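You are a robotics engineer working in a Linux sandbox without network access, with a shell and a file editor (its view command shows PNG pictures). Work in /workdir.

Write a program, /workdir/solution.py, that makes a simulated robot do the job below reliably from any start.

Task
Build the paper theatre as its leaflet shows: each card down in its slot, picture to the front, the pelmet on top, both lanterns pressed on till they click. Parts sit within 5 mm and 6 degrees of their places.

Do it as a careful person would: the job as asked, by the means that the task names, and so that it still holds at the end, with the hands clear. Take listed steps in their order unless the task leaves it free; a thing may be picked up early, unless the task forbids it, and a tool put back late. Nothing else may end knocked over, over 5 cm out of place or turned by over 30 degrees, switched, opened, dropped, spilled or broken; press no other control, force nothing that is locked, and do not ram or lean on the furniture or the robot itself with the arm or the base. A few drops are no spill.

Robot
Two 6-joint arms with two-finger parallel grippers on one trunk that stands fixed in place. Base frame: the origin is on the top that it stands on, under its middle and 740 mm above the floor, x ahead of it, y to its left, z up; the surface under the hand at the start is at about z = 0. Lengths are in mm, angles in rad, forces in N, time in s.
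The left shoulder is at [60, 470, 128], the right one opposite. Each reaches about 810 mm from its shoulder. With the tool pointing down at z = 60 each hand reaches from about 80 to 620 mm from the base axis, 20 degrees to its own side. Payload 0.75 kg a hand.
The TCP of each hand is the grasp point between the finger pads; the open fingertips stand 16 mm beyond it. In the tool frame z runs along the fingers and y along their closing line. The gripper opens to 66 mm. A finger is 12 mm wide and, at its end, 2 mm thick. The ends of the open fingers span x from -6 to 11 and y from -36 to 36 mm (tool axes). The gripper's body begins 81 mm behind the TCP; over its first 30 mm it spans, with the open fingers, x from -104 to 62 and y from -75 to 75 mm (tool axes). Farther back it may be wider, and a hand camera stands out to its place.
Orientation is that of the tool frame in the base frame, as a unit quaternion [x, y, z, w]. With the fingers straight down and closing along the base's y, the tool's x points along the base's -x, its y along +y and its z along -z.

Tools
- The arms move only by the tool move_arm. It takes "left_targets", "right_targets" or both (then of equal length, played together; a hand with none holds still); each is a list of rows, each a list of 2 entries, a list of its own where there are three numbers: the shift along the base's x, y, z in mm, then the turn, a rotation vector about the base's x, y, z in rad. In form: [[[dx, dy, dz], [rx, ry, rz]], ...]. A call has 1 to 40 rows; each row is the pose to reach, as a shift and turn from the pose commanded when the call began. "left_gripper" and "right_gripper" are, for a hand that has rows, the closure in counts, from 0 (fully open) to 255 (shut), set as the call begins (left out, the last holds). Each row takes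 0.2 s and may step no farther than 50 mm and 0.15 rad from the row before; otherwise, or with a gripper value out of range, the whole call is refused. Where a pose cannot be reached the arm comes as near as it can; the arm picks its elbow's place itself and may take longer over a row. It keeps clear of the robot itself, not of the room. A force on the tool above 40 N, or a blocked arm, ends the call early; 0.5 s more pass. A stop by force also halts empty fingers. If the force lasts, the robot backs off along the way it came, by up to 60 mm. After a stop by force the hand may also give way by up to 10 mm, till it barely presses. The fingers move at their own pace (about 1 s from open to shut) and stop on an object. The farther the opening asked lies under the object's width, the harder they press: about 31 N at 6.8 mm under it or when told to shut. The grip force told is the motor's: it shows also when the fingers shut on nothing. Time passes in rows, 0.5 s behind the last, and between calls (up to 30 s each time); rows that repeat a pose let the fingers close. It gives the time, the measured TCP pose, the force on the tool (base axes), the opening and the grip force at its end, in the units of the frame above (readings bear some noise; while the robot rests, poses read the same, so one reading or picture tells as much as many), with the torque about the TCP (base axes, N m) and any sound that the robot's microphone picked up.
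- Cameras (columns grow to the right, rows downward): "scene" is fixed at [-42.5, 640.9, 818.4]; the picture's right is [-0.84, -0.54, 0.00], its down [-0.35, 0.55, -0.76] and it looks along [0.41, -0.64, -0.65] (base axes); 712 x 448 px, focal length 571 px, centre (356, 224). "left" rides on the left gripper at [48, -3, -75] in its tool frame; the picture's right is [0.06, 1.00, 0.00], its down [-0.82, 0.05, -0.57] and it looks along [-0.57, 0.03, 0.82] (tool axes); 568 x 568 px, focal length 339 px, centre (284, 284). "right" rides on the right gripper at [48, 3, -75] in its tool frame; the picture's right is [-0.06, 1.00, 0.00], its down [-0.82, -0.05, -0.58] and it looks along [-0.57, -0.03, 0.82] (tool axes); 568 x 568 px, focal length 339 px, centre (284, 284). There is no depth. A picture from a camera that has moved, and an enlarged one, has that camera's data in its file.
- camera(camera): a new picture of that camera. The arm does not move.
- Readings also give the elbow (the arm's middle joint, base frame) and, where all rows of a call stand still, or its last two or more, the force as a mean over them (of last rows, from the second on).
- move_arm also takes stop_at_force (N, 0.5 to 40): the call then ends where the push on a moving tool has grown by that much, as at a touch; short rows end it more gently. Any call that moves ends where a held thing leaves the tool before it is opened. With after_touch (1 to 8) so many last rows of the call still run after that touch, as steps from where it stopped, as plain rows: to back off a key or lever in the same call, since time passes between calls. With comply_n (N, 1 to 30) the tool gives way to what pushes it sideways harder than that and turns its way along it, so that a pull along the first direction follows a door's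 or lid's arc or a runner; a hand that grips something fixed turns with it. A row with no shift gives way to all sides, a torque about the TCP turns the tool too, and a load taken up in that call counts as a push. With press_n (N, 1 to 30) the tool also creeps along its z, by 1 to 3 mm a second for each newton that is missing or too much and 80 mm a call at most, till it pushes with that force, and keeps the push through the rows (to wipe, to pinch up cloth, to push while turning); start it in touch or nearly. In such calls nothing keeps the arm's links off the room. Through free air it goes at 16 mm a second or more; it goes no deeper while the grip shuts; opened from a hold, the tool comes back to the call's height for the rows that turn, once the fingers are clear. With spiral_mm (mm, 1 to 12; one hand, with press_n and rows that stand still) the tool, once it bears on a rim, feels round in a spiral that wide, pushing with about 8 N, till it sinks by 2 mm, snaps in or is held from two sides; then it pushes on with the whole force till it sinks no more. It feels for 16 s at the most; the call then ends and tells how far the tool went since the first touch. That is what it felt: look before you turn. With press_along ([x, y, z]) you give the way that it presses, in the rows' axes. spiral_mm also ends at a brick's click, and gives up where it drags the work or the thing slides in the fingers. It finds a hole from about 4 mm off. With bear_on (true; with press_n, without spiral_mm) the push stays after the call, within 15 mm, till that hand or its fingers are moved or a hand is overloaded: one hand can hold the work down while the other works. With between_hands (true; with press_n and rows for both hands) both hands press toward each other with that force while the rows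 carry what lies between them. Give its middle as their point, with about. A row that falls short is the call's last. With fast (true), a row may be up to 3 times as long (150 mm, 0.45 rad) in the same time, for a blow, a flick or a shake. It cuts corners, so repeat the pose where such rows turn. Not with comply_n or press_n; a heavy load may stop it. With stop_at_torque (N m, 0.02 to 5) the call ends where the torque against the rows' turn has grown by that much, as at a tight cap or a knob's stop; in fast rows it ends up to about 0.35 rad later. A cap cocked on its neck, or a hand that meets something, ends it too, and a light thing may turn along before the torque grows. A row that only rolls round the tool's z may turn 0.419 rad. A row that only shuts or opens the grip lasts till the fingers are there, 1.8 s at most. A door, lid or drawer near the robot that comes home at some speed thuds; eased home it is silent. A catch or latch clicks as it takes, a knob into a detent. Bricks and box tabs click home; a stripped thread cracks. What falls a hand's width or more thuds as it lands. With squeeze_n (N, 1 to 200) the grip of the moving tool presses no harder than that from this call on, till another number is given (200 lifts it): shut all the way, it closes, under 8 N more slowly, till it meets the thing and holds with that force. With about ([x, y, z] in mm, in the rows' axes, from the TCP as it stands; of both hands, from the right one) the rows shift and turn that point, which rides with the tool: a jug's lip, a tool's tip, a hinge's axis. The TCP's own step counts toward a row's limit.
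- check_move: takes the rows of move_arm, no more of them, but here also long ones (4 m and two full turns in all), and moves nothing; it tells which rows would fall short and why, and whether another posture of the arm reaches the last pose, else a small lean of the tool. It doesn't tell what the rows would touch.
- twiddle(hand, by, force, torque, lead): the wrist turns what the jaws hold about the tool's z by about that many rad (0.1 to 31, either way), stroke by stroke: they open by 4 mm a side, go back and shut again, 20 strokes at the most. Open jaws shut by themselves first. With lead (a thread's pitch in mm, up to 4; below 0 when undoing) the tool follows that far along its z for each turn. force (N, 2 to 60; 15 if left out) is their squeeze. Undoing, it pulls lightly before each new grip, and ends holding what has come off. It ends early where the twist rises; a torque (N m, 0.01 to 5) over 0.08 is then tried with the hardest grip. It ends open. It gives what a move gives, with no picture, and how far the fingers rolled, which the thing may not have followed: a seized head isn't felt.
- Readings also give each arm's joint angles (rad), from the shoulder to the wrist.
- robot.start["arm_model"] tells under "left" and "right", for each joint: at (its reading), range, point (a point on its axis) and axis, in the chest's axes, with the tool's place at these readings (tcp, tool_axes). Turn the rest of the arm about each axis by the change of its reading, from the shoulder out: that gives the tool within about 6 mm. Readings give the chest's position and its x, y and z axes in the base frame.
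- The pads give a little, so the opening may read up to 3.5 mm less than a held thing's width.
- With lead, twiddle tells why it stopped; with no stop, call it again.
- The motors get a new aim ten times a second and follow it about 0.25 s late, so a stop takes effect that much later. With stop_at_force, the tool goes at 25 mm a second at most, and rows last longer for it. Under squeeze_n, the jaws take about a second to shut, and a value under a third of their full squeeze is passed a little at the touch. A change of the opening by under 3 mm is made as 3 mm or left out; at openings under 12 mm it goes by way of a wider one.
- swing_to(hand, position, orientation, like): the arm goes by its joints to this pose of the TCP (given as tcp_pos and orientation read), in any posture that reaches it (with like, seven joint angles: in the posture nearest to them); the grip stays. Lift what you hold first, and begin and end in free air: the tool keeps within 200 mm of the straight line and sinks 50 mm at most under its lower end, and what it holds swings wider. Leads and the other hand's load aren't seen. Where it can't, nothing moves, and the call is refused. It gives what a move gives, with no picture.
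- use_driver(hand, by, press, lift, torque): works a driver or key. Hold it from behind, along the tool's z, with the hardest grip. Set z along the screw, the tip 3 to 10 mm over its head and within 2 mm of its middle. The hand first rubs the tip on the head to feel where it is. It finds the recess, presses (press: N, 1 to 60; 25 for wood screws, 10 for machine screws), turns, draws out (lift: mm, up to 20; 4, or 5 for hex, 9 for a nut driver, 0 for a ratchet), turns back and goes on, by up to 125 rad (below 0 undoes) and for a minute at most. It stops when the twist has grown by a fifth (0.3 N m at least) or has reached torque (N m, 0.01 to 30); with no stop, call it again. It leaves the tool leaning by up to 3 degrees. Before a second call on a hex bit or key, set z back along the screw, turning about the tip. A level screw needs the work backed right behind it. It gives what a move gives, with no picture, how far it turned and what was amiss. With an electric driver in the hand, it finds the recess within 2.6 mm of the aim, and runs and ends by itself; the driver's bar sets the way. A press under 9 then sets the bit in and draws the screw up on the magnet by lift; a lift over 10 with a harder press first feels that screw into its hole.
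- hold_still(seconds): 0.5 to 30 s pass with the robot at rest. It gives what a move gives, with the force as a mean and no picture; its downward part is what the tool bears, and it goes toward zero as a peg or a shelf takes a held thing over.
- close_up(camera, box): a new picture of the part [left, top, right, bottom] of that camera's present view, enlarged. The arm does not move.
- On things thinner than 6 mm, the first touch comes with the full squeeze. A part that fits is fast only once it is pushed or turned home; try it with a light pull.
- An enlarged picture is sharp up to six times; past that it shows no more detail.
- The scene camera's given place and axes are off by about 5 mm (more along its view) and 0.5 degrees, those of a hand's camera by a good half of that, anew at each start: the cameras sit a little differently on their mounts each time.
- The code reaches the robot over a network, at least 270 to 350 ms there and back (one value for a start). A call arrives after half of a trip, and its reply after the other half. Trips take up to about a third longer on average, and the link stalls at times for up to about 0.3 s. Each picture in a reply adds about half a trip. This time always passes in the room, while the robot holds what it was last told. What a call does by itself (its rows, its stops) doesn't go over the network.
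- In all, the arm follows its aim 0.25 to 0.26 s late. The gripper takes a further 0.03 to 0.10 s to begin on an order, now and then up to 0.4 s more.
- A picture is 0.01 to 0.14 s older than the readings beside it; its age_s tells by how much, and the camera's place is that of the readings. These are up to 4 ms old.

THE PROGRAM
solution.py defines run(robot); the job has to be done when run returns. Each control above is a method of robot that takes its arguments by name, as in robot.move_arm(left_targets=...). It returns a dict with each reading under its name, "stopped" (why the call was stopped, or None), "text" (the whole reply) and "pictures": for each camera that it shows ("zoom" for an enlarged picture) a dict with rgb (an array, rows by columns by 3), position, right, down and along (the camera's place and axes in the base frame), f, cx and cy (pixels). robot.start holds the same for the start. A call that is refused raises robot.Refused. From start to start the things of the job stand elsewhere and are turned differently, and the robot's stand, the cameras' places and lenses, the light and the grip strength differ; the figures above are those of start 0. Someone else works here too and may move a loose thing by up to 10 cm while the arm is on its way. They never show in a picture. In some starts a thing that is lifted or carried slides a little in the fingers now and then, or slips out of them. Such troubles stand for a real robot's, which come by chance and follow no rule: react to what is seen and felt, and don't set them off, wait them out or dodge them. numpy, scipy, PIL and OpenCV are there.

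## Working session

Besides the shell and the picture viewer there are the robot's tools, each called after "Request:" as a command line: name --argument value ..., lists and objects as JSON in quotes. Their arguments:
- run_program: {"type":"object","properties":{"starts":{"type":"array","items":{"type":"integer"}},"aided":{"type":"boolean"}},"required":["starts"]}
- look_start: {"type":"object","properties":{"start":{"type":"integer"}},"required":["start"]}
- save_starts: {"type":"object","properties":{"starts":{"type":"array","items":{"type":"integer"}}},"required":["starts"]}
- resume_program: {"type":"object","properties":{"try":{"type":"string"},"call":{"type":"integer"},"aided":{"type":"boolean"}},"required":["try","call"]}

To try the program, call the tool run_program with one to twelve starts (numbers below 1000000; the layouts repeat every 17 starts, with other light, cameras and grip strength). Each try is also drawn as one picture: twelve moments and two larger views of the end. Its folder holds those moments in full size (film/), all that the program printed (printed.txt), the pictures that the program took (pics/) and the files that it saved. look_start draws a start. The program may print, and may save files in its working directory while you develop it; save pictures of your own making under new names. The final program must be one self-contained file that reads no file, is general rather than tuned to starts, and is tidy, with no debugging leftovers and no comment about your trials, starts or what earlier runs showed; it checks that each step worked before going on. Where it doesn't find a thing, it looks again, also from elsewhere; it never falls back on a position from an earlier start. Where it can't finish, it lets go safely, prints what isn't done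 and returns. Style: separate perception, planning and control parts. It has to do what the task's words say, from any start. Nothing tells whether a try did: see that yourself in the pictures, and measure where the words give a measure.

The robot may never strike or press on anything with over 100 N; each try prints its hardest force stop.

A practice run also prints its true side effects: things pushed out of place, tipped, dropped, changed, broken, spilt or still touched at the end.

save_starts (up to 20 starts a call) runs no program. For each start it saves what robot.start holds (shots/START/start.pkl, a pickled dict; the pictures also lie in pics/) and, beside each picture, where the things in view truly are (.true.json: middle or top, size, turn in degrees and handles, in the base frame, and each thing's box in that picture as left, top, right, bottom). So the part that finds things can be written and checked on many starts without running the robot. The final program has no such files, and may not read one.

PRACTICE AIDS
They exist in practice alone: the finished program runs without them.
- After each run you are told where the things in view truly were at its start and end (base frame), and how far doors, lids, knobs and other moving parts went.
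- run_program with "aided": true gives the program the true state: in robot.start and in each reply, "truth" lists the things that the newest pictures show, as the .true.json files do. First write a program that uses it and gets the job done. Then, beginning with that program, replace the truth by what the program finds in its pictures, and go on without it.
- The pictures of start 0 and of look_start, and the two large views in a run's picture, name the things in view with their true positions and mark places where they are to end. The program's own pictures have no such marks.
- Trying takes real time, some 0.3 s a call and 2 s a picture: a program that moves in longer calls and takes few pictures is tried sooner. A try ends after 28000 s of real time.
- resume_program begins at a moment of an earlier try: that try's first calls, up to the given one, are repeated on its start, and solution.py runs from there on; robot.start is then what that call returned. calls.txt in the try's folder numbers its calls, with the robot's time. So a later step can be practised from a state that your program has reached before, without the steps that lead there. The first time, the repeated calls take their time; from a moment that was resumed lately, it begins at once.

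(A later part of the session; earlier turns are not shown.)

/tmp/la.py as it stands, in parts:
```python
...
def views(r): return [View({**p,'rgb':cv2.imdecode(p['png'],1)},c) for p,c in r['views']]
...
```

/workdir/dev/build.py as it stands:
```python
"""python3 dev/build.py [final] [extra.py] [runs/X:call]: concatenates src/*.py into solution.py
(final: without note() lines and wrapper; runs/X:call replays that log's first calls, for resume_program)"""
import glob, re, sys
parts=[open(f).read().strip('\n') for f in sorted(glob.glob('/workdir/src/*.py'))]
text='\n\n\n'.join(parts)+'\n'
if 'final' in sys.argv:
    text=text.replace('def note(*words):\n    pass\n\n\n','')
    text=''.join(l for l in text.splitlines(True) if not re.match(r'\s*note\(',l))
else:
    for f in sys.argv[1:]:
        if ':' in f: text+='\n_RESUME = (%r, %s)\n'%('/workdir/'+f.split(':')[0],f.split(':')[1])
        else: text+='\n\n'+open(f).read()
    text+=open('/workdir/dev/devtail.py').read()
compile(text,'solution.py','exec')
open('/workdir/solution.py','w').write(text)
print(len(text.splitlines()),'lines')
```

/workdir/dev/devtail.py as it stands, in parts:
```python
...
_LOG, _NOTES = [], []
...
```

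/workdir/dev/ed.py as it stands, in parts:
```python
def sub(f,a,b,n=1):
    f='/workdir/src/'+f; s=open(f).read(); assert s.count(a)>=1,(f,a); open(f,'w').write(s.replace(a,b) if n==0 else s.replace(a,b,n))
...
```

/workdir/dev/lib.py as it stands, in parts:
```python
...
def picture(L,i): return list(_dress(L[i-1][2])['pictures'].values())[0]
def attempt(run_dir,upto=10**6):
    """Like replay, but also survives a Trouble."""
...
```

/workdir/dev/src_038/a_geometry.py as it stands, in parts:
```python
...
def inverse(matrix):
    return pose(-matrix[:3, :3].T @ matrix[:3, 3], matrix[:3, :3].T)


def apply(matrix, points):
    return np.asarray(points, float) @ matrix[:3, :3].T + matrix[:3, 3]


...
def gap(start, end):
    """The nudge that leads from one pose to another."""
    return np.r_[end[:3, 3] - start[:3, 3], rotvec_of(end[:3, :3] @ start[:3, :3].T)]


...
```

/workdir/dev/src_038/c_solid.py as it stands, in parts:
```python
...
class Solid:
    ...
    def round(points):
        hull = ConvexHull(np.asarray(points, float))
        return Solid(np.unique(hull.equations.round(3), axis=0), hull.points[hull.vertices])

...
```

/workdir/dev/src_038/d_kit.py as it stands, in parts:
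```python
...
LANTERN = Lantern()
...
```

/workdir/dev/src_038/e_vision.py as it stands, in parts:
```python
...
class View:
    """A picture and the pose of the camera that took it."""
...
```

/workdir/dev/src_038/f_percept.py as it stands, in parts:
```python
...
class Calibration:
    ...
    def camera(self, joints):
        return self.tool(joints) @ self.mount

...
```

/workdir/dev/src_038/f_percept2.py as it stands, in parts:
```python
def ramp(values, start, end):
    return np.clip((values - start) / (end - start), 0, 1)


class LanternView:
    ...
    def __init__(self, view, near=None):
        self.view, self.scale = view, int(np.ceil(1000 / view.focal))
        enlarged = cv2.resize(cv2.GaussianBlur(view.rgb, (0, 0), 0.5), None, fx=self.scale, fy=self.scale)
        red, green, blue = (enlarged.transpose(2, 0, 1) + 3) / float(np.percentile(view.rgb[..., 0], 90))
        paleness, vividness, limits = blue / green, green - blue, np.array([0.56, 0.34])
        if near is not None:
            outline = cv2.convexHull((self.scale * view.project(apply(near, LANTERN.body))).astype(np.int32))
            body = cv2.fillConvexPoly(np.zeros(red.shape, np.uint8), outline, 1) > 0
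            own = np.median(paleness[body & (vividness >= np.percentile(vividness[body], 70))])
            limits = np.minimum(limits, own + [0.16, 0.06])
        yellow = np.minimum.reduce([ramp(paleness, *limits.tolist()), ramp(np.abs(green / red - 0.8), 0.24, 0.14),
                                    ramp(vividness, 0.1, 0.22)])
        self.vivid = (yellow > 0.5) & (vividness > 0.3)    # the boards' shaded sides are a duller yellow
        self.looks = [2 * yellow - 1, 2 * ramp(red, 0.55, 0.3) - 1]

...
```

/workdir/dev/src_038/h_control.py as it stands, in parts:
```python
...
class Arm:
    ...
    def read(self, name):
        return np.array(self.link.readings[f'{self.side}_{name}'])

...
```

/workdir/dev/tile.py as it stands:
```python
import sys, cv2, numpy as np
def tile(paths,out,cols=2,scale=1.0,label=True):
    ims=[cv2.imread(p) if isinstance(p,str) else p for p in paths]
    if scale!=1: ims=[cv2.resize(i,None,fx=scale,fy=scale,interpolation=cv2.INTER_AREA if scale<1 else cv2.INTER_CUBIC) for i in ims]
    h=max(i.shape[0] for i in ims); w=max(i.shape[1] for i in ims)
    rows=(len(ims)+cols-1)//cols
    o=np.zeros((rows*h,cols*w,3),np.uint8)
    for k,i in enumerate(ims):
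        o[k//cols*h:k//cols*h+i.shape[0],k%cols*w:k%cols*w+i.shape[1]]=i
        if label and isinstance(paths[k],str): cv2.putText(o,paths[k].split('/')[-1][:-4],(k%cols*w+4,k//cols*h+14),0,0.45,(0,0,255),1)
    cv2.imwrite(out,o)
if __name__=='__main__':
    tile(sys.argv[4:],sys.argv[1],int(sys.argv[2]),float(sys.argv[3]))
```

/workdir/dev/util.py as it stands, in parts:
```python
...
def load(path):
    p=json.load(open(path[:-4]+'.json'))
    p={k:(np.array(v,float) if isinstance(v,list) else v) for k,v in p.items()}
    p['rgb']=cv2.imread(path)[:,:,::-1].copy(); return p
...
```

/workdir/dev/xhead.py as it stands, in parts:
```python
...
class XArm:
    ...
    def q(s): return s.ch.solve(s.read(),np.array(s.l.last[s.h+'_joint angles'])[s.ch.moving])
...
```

View /workdir/view/a.png

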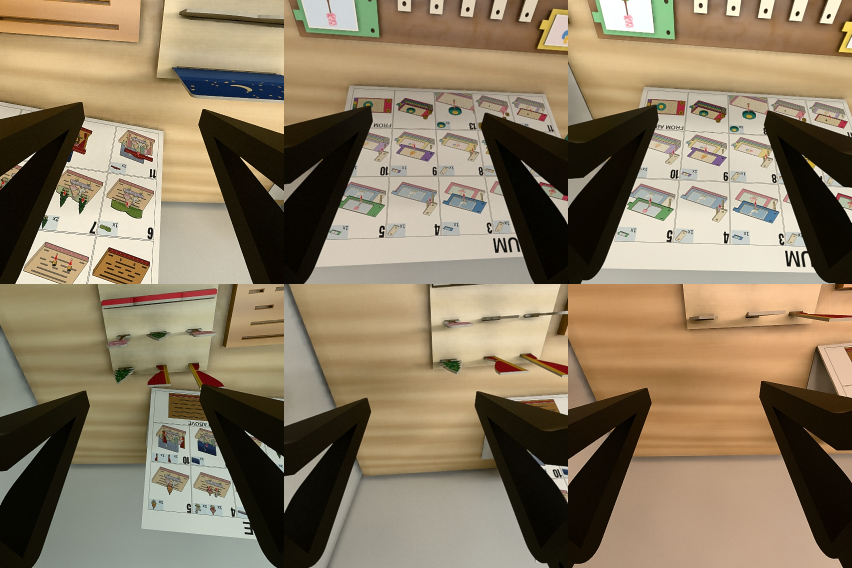

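```bash
cd /workdir && cat > dev/tint.py <<'EOF'
"""python3 dev/tint.py run [upto]: runs each perception function also on tinted copies of its views."""
exec(open('/workdir/dev/lib.py').read())
CASTS={'orange':(1.10,0.95,0.86),'cyan':(0.88,1.02,1.08),'green':(0.93,1.07,0.92),'pink':(1.04,0.93,1.08)}
def tinted(v,g):
    if isinstance(v,list): return [tinted(x,g) for x in v]
    return View({**v.picture,'rgb':np.clip(v.picture['rgb']*np.array(g),0,255).round()},v.camera)
def summary(name,a,b):
    def d(p,q): x=gap(p,q); return np.linalg.norm(x[:3]),np.degrees(np.linalg.norm(x[3:]))
    if name=='find_lanterns':
        return (abs(len(a)-len(b)),max([min([np.linalg.norm(p[:3,3]-q[:3,3]) for q in b]+[99]) for p in a]+[0]),0)
    if name=='find_peg': return (np.linalg.norm(a-b),0,0)
    if a is None or b is None: return (0,0,0) if a is b else (99,99,-1)
    if isinstance(a,tuple):
        if name=='sight_stage': return (*d(a[0],b[0]),0)
        return (*d(a[0],b[0]),(b[1] or 0)-(a[1] or 0))
    return (*d(a,b),0)
RES={}; DEPTH=[0]
def wrap(name):
    f=globals()[name]
    def g(view,*a,**k):
        if DEPTH[0]: return f(view,*a,**k)
        DEPTH[0]=1
        try:
            out=f(view,*a,**k); n=len(_NOTES)
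            for c,gain in CASTS.items(): RES.setdefault((name,c),[]).append((len(_LOG),*summary(name,out,f(tinted(view,gain),*a,**k))))
            del _NOTES[n:]
        finally: DEPTH[0]=0
        return out
    globals()[name]=g
for n in 'find_stage find_held find_plane find_standing find_lanterns find_lantern_again find_held_lantern find_peg sight_stage discover_stage find_board'.split(): wrap(n)
b=attempt(sys.argv[1],int(sys.argv[2]) if len(sys.argv)>2 else 10**6)
print(sys.argv[1],len(_LOG))
for (n,c),r in RES.items():
    r=np.array(r); print(f'{n:20s}{c:7s} n={len(r):3d} shift med {np.median(r[:,1]):.2f} max {r[:,1].max():.2f} @{int(r[r[:,1].argmax(),0])}  turn max {r[:,2].max():.2f}  share min {r[:,3].min():.2f}')
EOF
(time python3 dev/tint.py runs/039_start88 > /tmp/t88.txt 2>&1) & (python3 dev/tint.py runs/039_start95 > /tmp/t95.txt 2>&1); wait; cat /tmp/t88.txt /tmp/t95.txt
```

```text
The theatre is built.
runs/039_start88 686
discover_stage      orange  n=  1 shift med 0.10 max 0.10 @3  turn max 0.08  share min 0.00
discover_stage      cyan    n=  1 shift med 0.52 max 0.52 @3  turn max 0.36  share min 0.00
discover_stage      green   n=  1 shift med 0.04 max 0.04 @3  turn max 0.06  share min 0.00
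discover_stage      pink    n=  1 shift med 0.36 max 0.36 @3  turn max 0.18  share min 0.00
sight_stage         orange  n= 14 shift med 0.07 max 0.26 @10  turn max 0.04  share min 0.00
sight_stage         cyan    n= 14 shift med 0.11 max 1.05 @16  turn max 0.15  share min 0.00
sight_stage         green   n= 14 shift med 0.07 max 0.29 @18  turn max 0.05  share min 0.00
sight_stage         pink    n= 14 shift med 0.15 max 0.95 @16  turn max 0.13  share min 0.00
find_stage          orange  n= 54 shift med 0.02 max 0.20 @661  turn max 0.07  share min 0.00
find_stage          cyan    n= 54 shift med 0.03 max 0.21 @491  turn max 0.09  share min 0.00
find_stage          green   n= 54 shift med 0.01 max 0.15 @479  turn max 0.05  share min 0.00
find_stage          pink    n= 54 shift med 0.03 max 0.17 @479  turn max 0.07  share min 0.00
find_board          orange  n=  3 shift med 0.21 max 0.30 @37  turn max 0.04  share min -0.03
find_board          cyan    n=  3 shift med 0.14 max 0.14 @37  turn max 0.03  share min -0.01
find_board          green   n=  3 shift med 0.02 max 0.05 @37  turn max 0.02  share min -0.01
find_board          pink    n=  3 shift med 0.19 max 0.20 @39  turn max 0.02  share min -0.01
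find_lanterns       orange  n=  2 shift med 0.00 max 0.00 @41  turn max 0.15  share min 0.00
find_lanterns       cyan    n=  2 shift med 0.00 max 0.00 @41  turn max 0.18  share min 0.00
find_lanterns       green   n=  2 shift med 1.00 max 1.00 @41  turn max 0.17  share min 0.00
find_lanterns       pink    n=  2 shift med 0.00 max 0.00 @41  turn max 0.24  share min 0.00
find_lantern_again  orange  n=  2 shift med 0.10 max 0.15 @46  turn max 0.00  share min -0.03
find_lantern_again  cyan    n=  2 shift med 0.12 max 0.23 @92  turn max 0.00  share min -0.01
find_lantern_again  green   n=  2 shift med 0.13 max 0.19 @92  turn max 0.00  share min 0.02
find_lantern_again  pink    n=  2 shift med 0.03 max 0.05 @92  turn max 0.00  share min -0.10
find_peg            orange  n=  2 shift med 0.00 max 0.00 @112  turn max 0.00  share min 0.00
find_peg            cyan    n=  2 shift med 0.00 max 0.00 @112  turn max 0.00  share min 0.00
find_peg            green   n=  2 shift med 0.00 max 0.00 @112  turn max 0.00  share min 0.00
find_peg            pink    n=  2 shift med 0.00 max 0.00 @112  turn max 0.00  share min 0.00
find_held_lantern   orange  n=  4 shift med 0.62 max 1.46 @123  turn max 4.37  share min -0.42
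find_held_lantern   cyan    n=  4 shift med 0.24 max 1.24 @123  turn max 3.14  share min 0.01
find_held_lantern   green   n=  4 shift med 0.33 max 0.81 @123  turn max 2.45  share min -0.00
find_held_lantern   pink    n=  4 shift med 0.51 max 1.14 @123  turn max 3.57  share min -0.13
find_plane          orange  n= 17 shift med 0.00 max 0.06 @529  turn max 0.09  share min 0.00
find_plane          cyan    n= 17 shift med 0.00 max 0.07 @550  turn max 0.04  share min 0.00
find_plane          green   n= 17 shift med 0.00 max 0.03 @341  turn max 0.06  share min 0.00
find_plane          pink    n= 17 shift med 0.00 max 0.07 @550  turn max 0.06  share min 0.00
find_held           orange  n= 34 shift med 0.03 max 0.62 @451  turn max 0.11  share min -0.13
find_held           cyan    n= 34 shift med 0.03 max 0.40 @605  turn max 0.19  share min -0.05
find_held           green   n= 34 shift med 0.01 max 0.36 @459  turn max 0.12  share min -0.05
find_held           pink    n= 34 shift med 0.04 max 0.18 @605  turn max 0.07  share min -0.09
find_standing       orange  n= 17 shift med 0.14 max 1.15 @583  turn max 0.87  share min -0.07
find_standing       cyan    n= 17 shift med 0.10 max 0.82 @463  turn max 0.35  share min -0.01
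find_standing       green   n= 17 shift med 0.01 max 2.14 @583  turn max 0.90  share min -0.03
find_standing       pink    n= 17 shift med 0.06 max 0.14 @355  turn max 0.21  share min -0.03
The theatre is built.
runs/039_start95 634
discover_stage      orange  n=  1 shift med 0.14 max 0.14 @3  turn max 0.03  share min 0.00
discover_stage      cyan    n=  1 shift med 0.71 max 0.71 @3  turn max 0.41  share min 0.00
discover_stage      green   n=  1 shift med 0.13 max 0.13 @3  turn max 0.10  share min 0.00
discover_stage      pink    n=  1 shift med 0.50 max 0.50 @3  turn max 0.31  share min 0.00
sight_stage         orange  n= 14 shift med 0.05 max 0.22 @5  turn max 0.05  share min 0.00
sight_stage         cyan    n= 14 shift med 0.15 max 1.07 @18  turn max 0.22  share min 0.00
sight_stage         green   n= 14 shift med 0.07 max 0.25 @5  turn max 0.05  share min 0.00
sight_stage         pink    n= 14 shift med 0.15 max 1.09 @5  turn max 0.23  share min 0.00
find_stage          orange  n= 44 shift med 0.02 max 0.08 @542  turn max 0.03  share min 0.00
find_stage          cyan    n= 44 shift med 0.02 max 0.19 @520  turn max 0.07  share min 0.00
find_stage          green   n= 44 shift med 0.01 max 0.08 @66  turn max 0.09  share min 0.00
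find_stage          pink    n= 44 shift med 0.02 max 0.13 @577  turn max 0.06  share min 0.00
find_board          orange  n=  3 shift med 0.27 max 0.33 @42  turn max 0.04  share min 0.00
find_board          cyan    n=  3 shift med 0.16 max 0.17 @40  turn max 0.06  share min -0.01
find_board          green   n=  3 shift med 0.01 max 0.03 @42  turn max 0.02  share min -0.00
find_board          pink    n=  3 shift med 0.18 max 0.22 @42  turn max 0.04  share min -0.00
find_lanterns       orange  n=  5 shift med 0.00 max 0.00 @44  turn max 0.30  share min 0.00
find_lanterns       cyan    n=  5 shift med 0.00 max 1.00 @44  turn max 0.26  share min 0.00
find_lanterns       green   n=  5 shift med 0.00 max 3.00 @44  turn max 0.45  share min 0.00
find_lanterns       pink    n=  5 shift med 0.00 max 1.00 @44  turn max 0.14  share min 0.00
find_lantern_again  orange  n=  3 shift med 0.04 max 0.05 @111  turn max 0.14  share min -0.20
find_lantern_again  cyan    n=  3 shift med 0.12 max 0.13 @48  turn max 0.30  share min -0.02
find_lantern_again  green   n=  3 shift med 0.10 max 0.12 @48  turn max 0.32  share min 0.01
find_lantern_again  pink    n=  3 shift med 0.04 max 0.17 @111  turn max 0.62  share min -0.10
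find_peg            orange  n=  2 shift med 0.00 max 0.00 @159  turn max 0.00  share min 0.00
find_peg            cyan    n=  2 shift med 0.00 max 0.00 @67  turn max 0.00  share min 0.00
find_peg            green   n=  2 shift med 0.00 max 0.00 @159  turn max 0.00  share min 0.00
find_peg            pink    n=  2 shift med 0.00 max 0.00 @67  turn max 0.00  share min 0.00
find_held_lantern   orange  n=  4 shift med 0.54 max 1.10 @74  turn max 2.46  share min -0.62
find_held_lantern   cyan    n=  4 shift med 0.35 max 1.61 @74  turn max 3.96  share min 0.02
find_held_lantern   green   n=  4 shift med 0.30 max 2.05 @74  turn max 5.56  share min 0.04
find_held_lantern   pink    n=  4 shift med 0.63 max 0.86 @74  turn max 2.69  share min -0.24
find_plane          orange  n= 12 shift med 0.00 max 0.02 @507  turn max 0.07  share min 0.00
find_plane          cyan    n= 12 shift med 0.00 max 0.02 @408  turn max 0.10  share min 0.00
find_plane          green   n= 12 shift med 0.00 max 0.02 @507  turn max 0.07  share min 0.00
find_plane          pink    n= 12 shift med 0.00 max 0.02 @371  turn max 0.06  share min 0.00
find_held           orange  n= 28 shift med 0.02 max 0.27 @517  turn max 0.10  share min -0.13
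find_held           cyan    n= 28 shift med 0.03 max 0.17 @345  turn max 0.08  share min -0.02
find_held           green   n= 28 shift med 0.00 max 0.12 @477  turn max 0.11  share min -0.08
find_held           pink    n= 28 shift med 0.02 max 0.19 @517  turn max 0.10  share min -0.03
find_standing       orange  n= 17 shift med 0.09 max 0.72 @521  turn max 0.51  share min -0.08
find_standing       cyan    n= 17 shift med 0.15 max 2.02 @631  turn max 1.28  share min -0.02
find_standing       green   n= 17 shift med 0.03 max 0.30 @491  turn max 0.29  share min -0.07
find_standing       pink    n= 17 shift med 0.08 max 1.98 @631  turn max 1.30  share min -0.02
real	2m27.892s
user	2m16.090s
sys	0m9.923s
```

```bash
cd /workdir && cat > dev/hcases.py <<'EOF'
"""Collects find_held_lantern cases from logs (run with SRC=dev/src_038)."""
exec(open('/workdir/dev/lib.py').read())
import re
_orig=find_held_lantern; CASES=[]
def find_held_lantern(views,tool,hold):
    out=_orig(views,tool,hold); f=sys._getframe(2); me=f.f_locals['self']
    CASES.append((RUN,len(_LOG),f.f_code.co_name,[(v.picture,v.camera.copy()) for v in views],tool,hold,out,me.mouth)); return out
for RUN in sys.argv[2:]:
    n=[int(m) for m in re.findall(r'\[(\d+)\]\s+peg',open(RUN+'/notes.txt').read())]
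    attempt(RUN,min(n[-1]+16,260))
pickle.dump(CASES,open(sys.argv[1],'wb'))
EOF
(SRC=dev/src_038 python3 dev/hcases.py /tmp/h38.pkl runs/038_start* >/tmp/o1 2>&1 &  SRC=dev/src_038 python3 dev/hcases.py /tmp/h39.pkl runs/039_start* >/tmp/o2 2>&1; wait); tail -3 /tmp/o1 /tmp/o2; ls -la /tmp/h3*.pkl
```

```text
-rw-r--r-- 1 agent agent 102683388 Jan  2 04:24 /tmp/h38.pkl
-rw-r--r-- 1 agent agent 100746478 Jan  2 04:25 /tmp/h39.pkltail: option used in invalid context -- 3
```

```bash
cd /workdir && python3 - <<'EOF'
exec(open('dev/ed.py').read())
sub('f_percept2.py',"""        paleness, vividness, limits = blue / green, green - blue, np.array([0.56, 0.34])
""","""        hue, paleness, vividness, limits = green / red, blue / green, green - blue, np.array([0.56, 0.34])
""")
sub('f_percept2.py',"""            own = np.median(paleness[body & (vividness >= np.percentile(vividness[body], 70))])
            limits = np.minimum(limits, own + [0.16, 0.06])
        yellow = np.minimum.reduce([ramp(paleness, *limits.tolist()), ramp(np.abs(green / red - 0.8), 0.24, 0.14),
""","""            own = body & (vividness >= np.percentile(vividness[body], 70))
            limits = np.minimum(limits, np.median(paleness[own]) + [0.16, 0.06])
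            hue *= np.clip(0.74 / np.median(hue[own]), 0.8, 1.3)    # takes out the camera's colour cast
        yellow = np.minimum.reduce([ramp(paleness, *limits.tolist()), ramp(np.abs(hue - 0.8), 0.24, 0.14),
""")
EOF
cat > dev/htest.py <<'EOF'
exec(open('/workdir/dev/lib.py').read())
C=pickle.load(open('/tmp/h38.pkl','rb'))+pickle.load(open('/tmp/h39.pkl','rb'))
CASTS={'none':(1,1,1),'orange':(1.10,0.95,0.86),'cyan':(0.88,1.02,1.08),'green':(0.93,1.07,0.92)}
R={}
for run,n,who,vs,tool,hold,(old,share),mouth in C:
    for c,g in CASTS.items():
        views=[View({**p,'rgb':np.clip(p['rgb']*np.array(g),0,255).round()},cam) for p,cam in vs]
        new,s=find_held_lantern(views,tool,hold)
        if c=='none': base=new
        foot=lambda h: apply(inverse(mouth)@tool@h,LANTERN.foot)
        R.setdefault((who,c),[]).append((*(foot(new)-foot(old if c=='none' else base)),s,share,*foot(new)[:2],*foot(old)[:2]))
for k,r in R.items():
    r=np.array(r); d=np.hypot(r[:,0],r[:,1])
    print(k,len(r),'foot change mean',r[:,:3].mean(0),'xy med/max %.2f %.2f'%(np.median(d),d.max()),'share min/med %.2f %.2f (old %.2f %.2f)'%(r[:,3].min(),np.median(r[:,3]),r[:,4].min(),np.median(r[:,4])), ('on peg: new %s±%s old %s±%s'%(r[:,5:7].mean(0),r[:,5:7].std(0),r[:,7:9].mean(0),r[:,7:9].std(0))) if k[0]=='on_peg' else '')
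EOF
time python3 dev/htest.py
```

```text
('measure', 'none') 58 foot change mean [-0.   -0.03 -0.02] xy med/max 0.01 0.56 share min/med 0.63 0.74 (old 0.19 0.74) 
('measure', 'orange') 58 foot change mean [ 0.02 -0.04 -0.02] xy med/max 0.12 0.67 share min/med 0.64 0.73 (old 0.19 0.74) 
('measure', 'cyan') 58 foot change mean [-0.04  0.02  0.04] xy med/max 0.12 0.54 share min/med 0.63 0.75 (old 0.19 0.74) 
('measure', 'green') 58 foot change mean [-0.02 -0.16  0.08] xy med/max 0.20 0.64 share min/med 0.69 0.77 (old 0.19 0.74) 
('on_peg', 'none') 47 foot change mean [ 0.   -0.08 -0.02] xy med/max 0.13 0.74 share min/med 0.64 0.79 (old 0.62 0.79) on peg: new [ 0.16 -0.96]±[0.35 0.74] old [ 0.15 -0.89]±[0.34 0.76]
('on_peg', 'orange') 47 foot change mean [0.03 0.32 0.1 ] xy med/max 0.29 1.15 share min/med 0.61 0.77 (old 0.62 0.79) on peg: new [ 0.19 -0.64]±[0.34 0.68] old [ 0.15 -0.89]±[0.34 0.76]
('on_peg', 'cyan') 47 foot change mean [-0.04 -0.32 -0.11] xy med/max 0.35 1.04 share min/med 0.69 0.82 (old 0.62 0.79) on peg: new [ 0.12 -1.28]±[0.35 0.77] old [ 0.15 -0.89]±[0.34 0.76]
('on_peg', 'green') 47 foot change mean [ 0.03 -0.35 -0.15] xy med/max 0.29 1.24 share min/med 0.72 0.83 (old 0.62 0.79) on peg: new [ 0.18 -1.32]±[0.35 0.83] old [ 0.15 -0.89]±[0.34 0.76]
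real	1m53.560s
user	1m44.091s
sys	0m10.152s
```

```bash
cd /workdir && python3 dev/build.py && rm -rf dev/src_040 && cp -r src dev/src_040 && wc -l solution.py
```

```text
2379 lines
2379 solution.py
```

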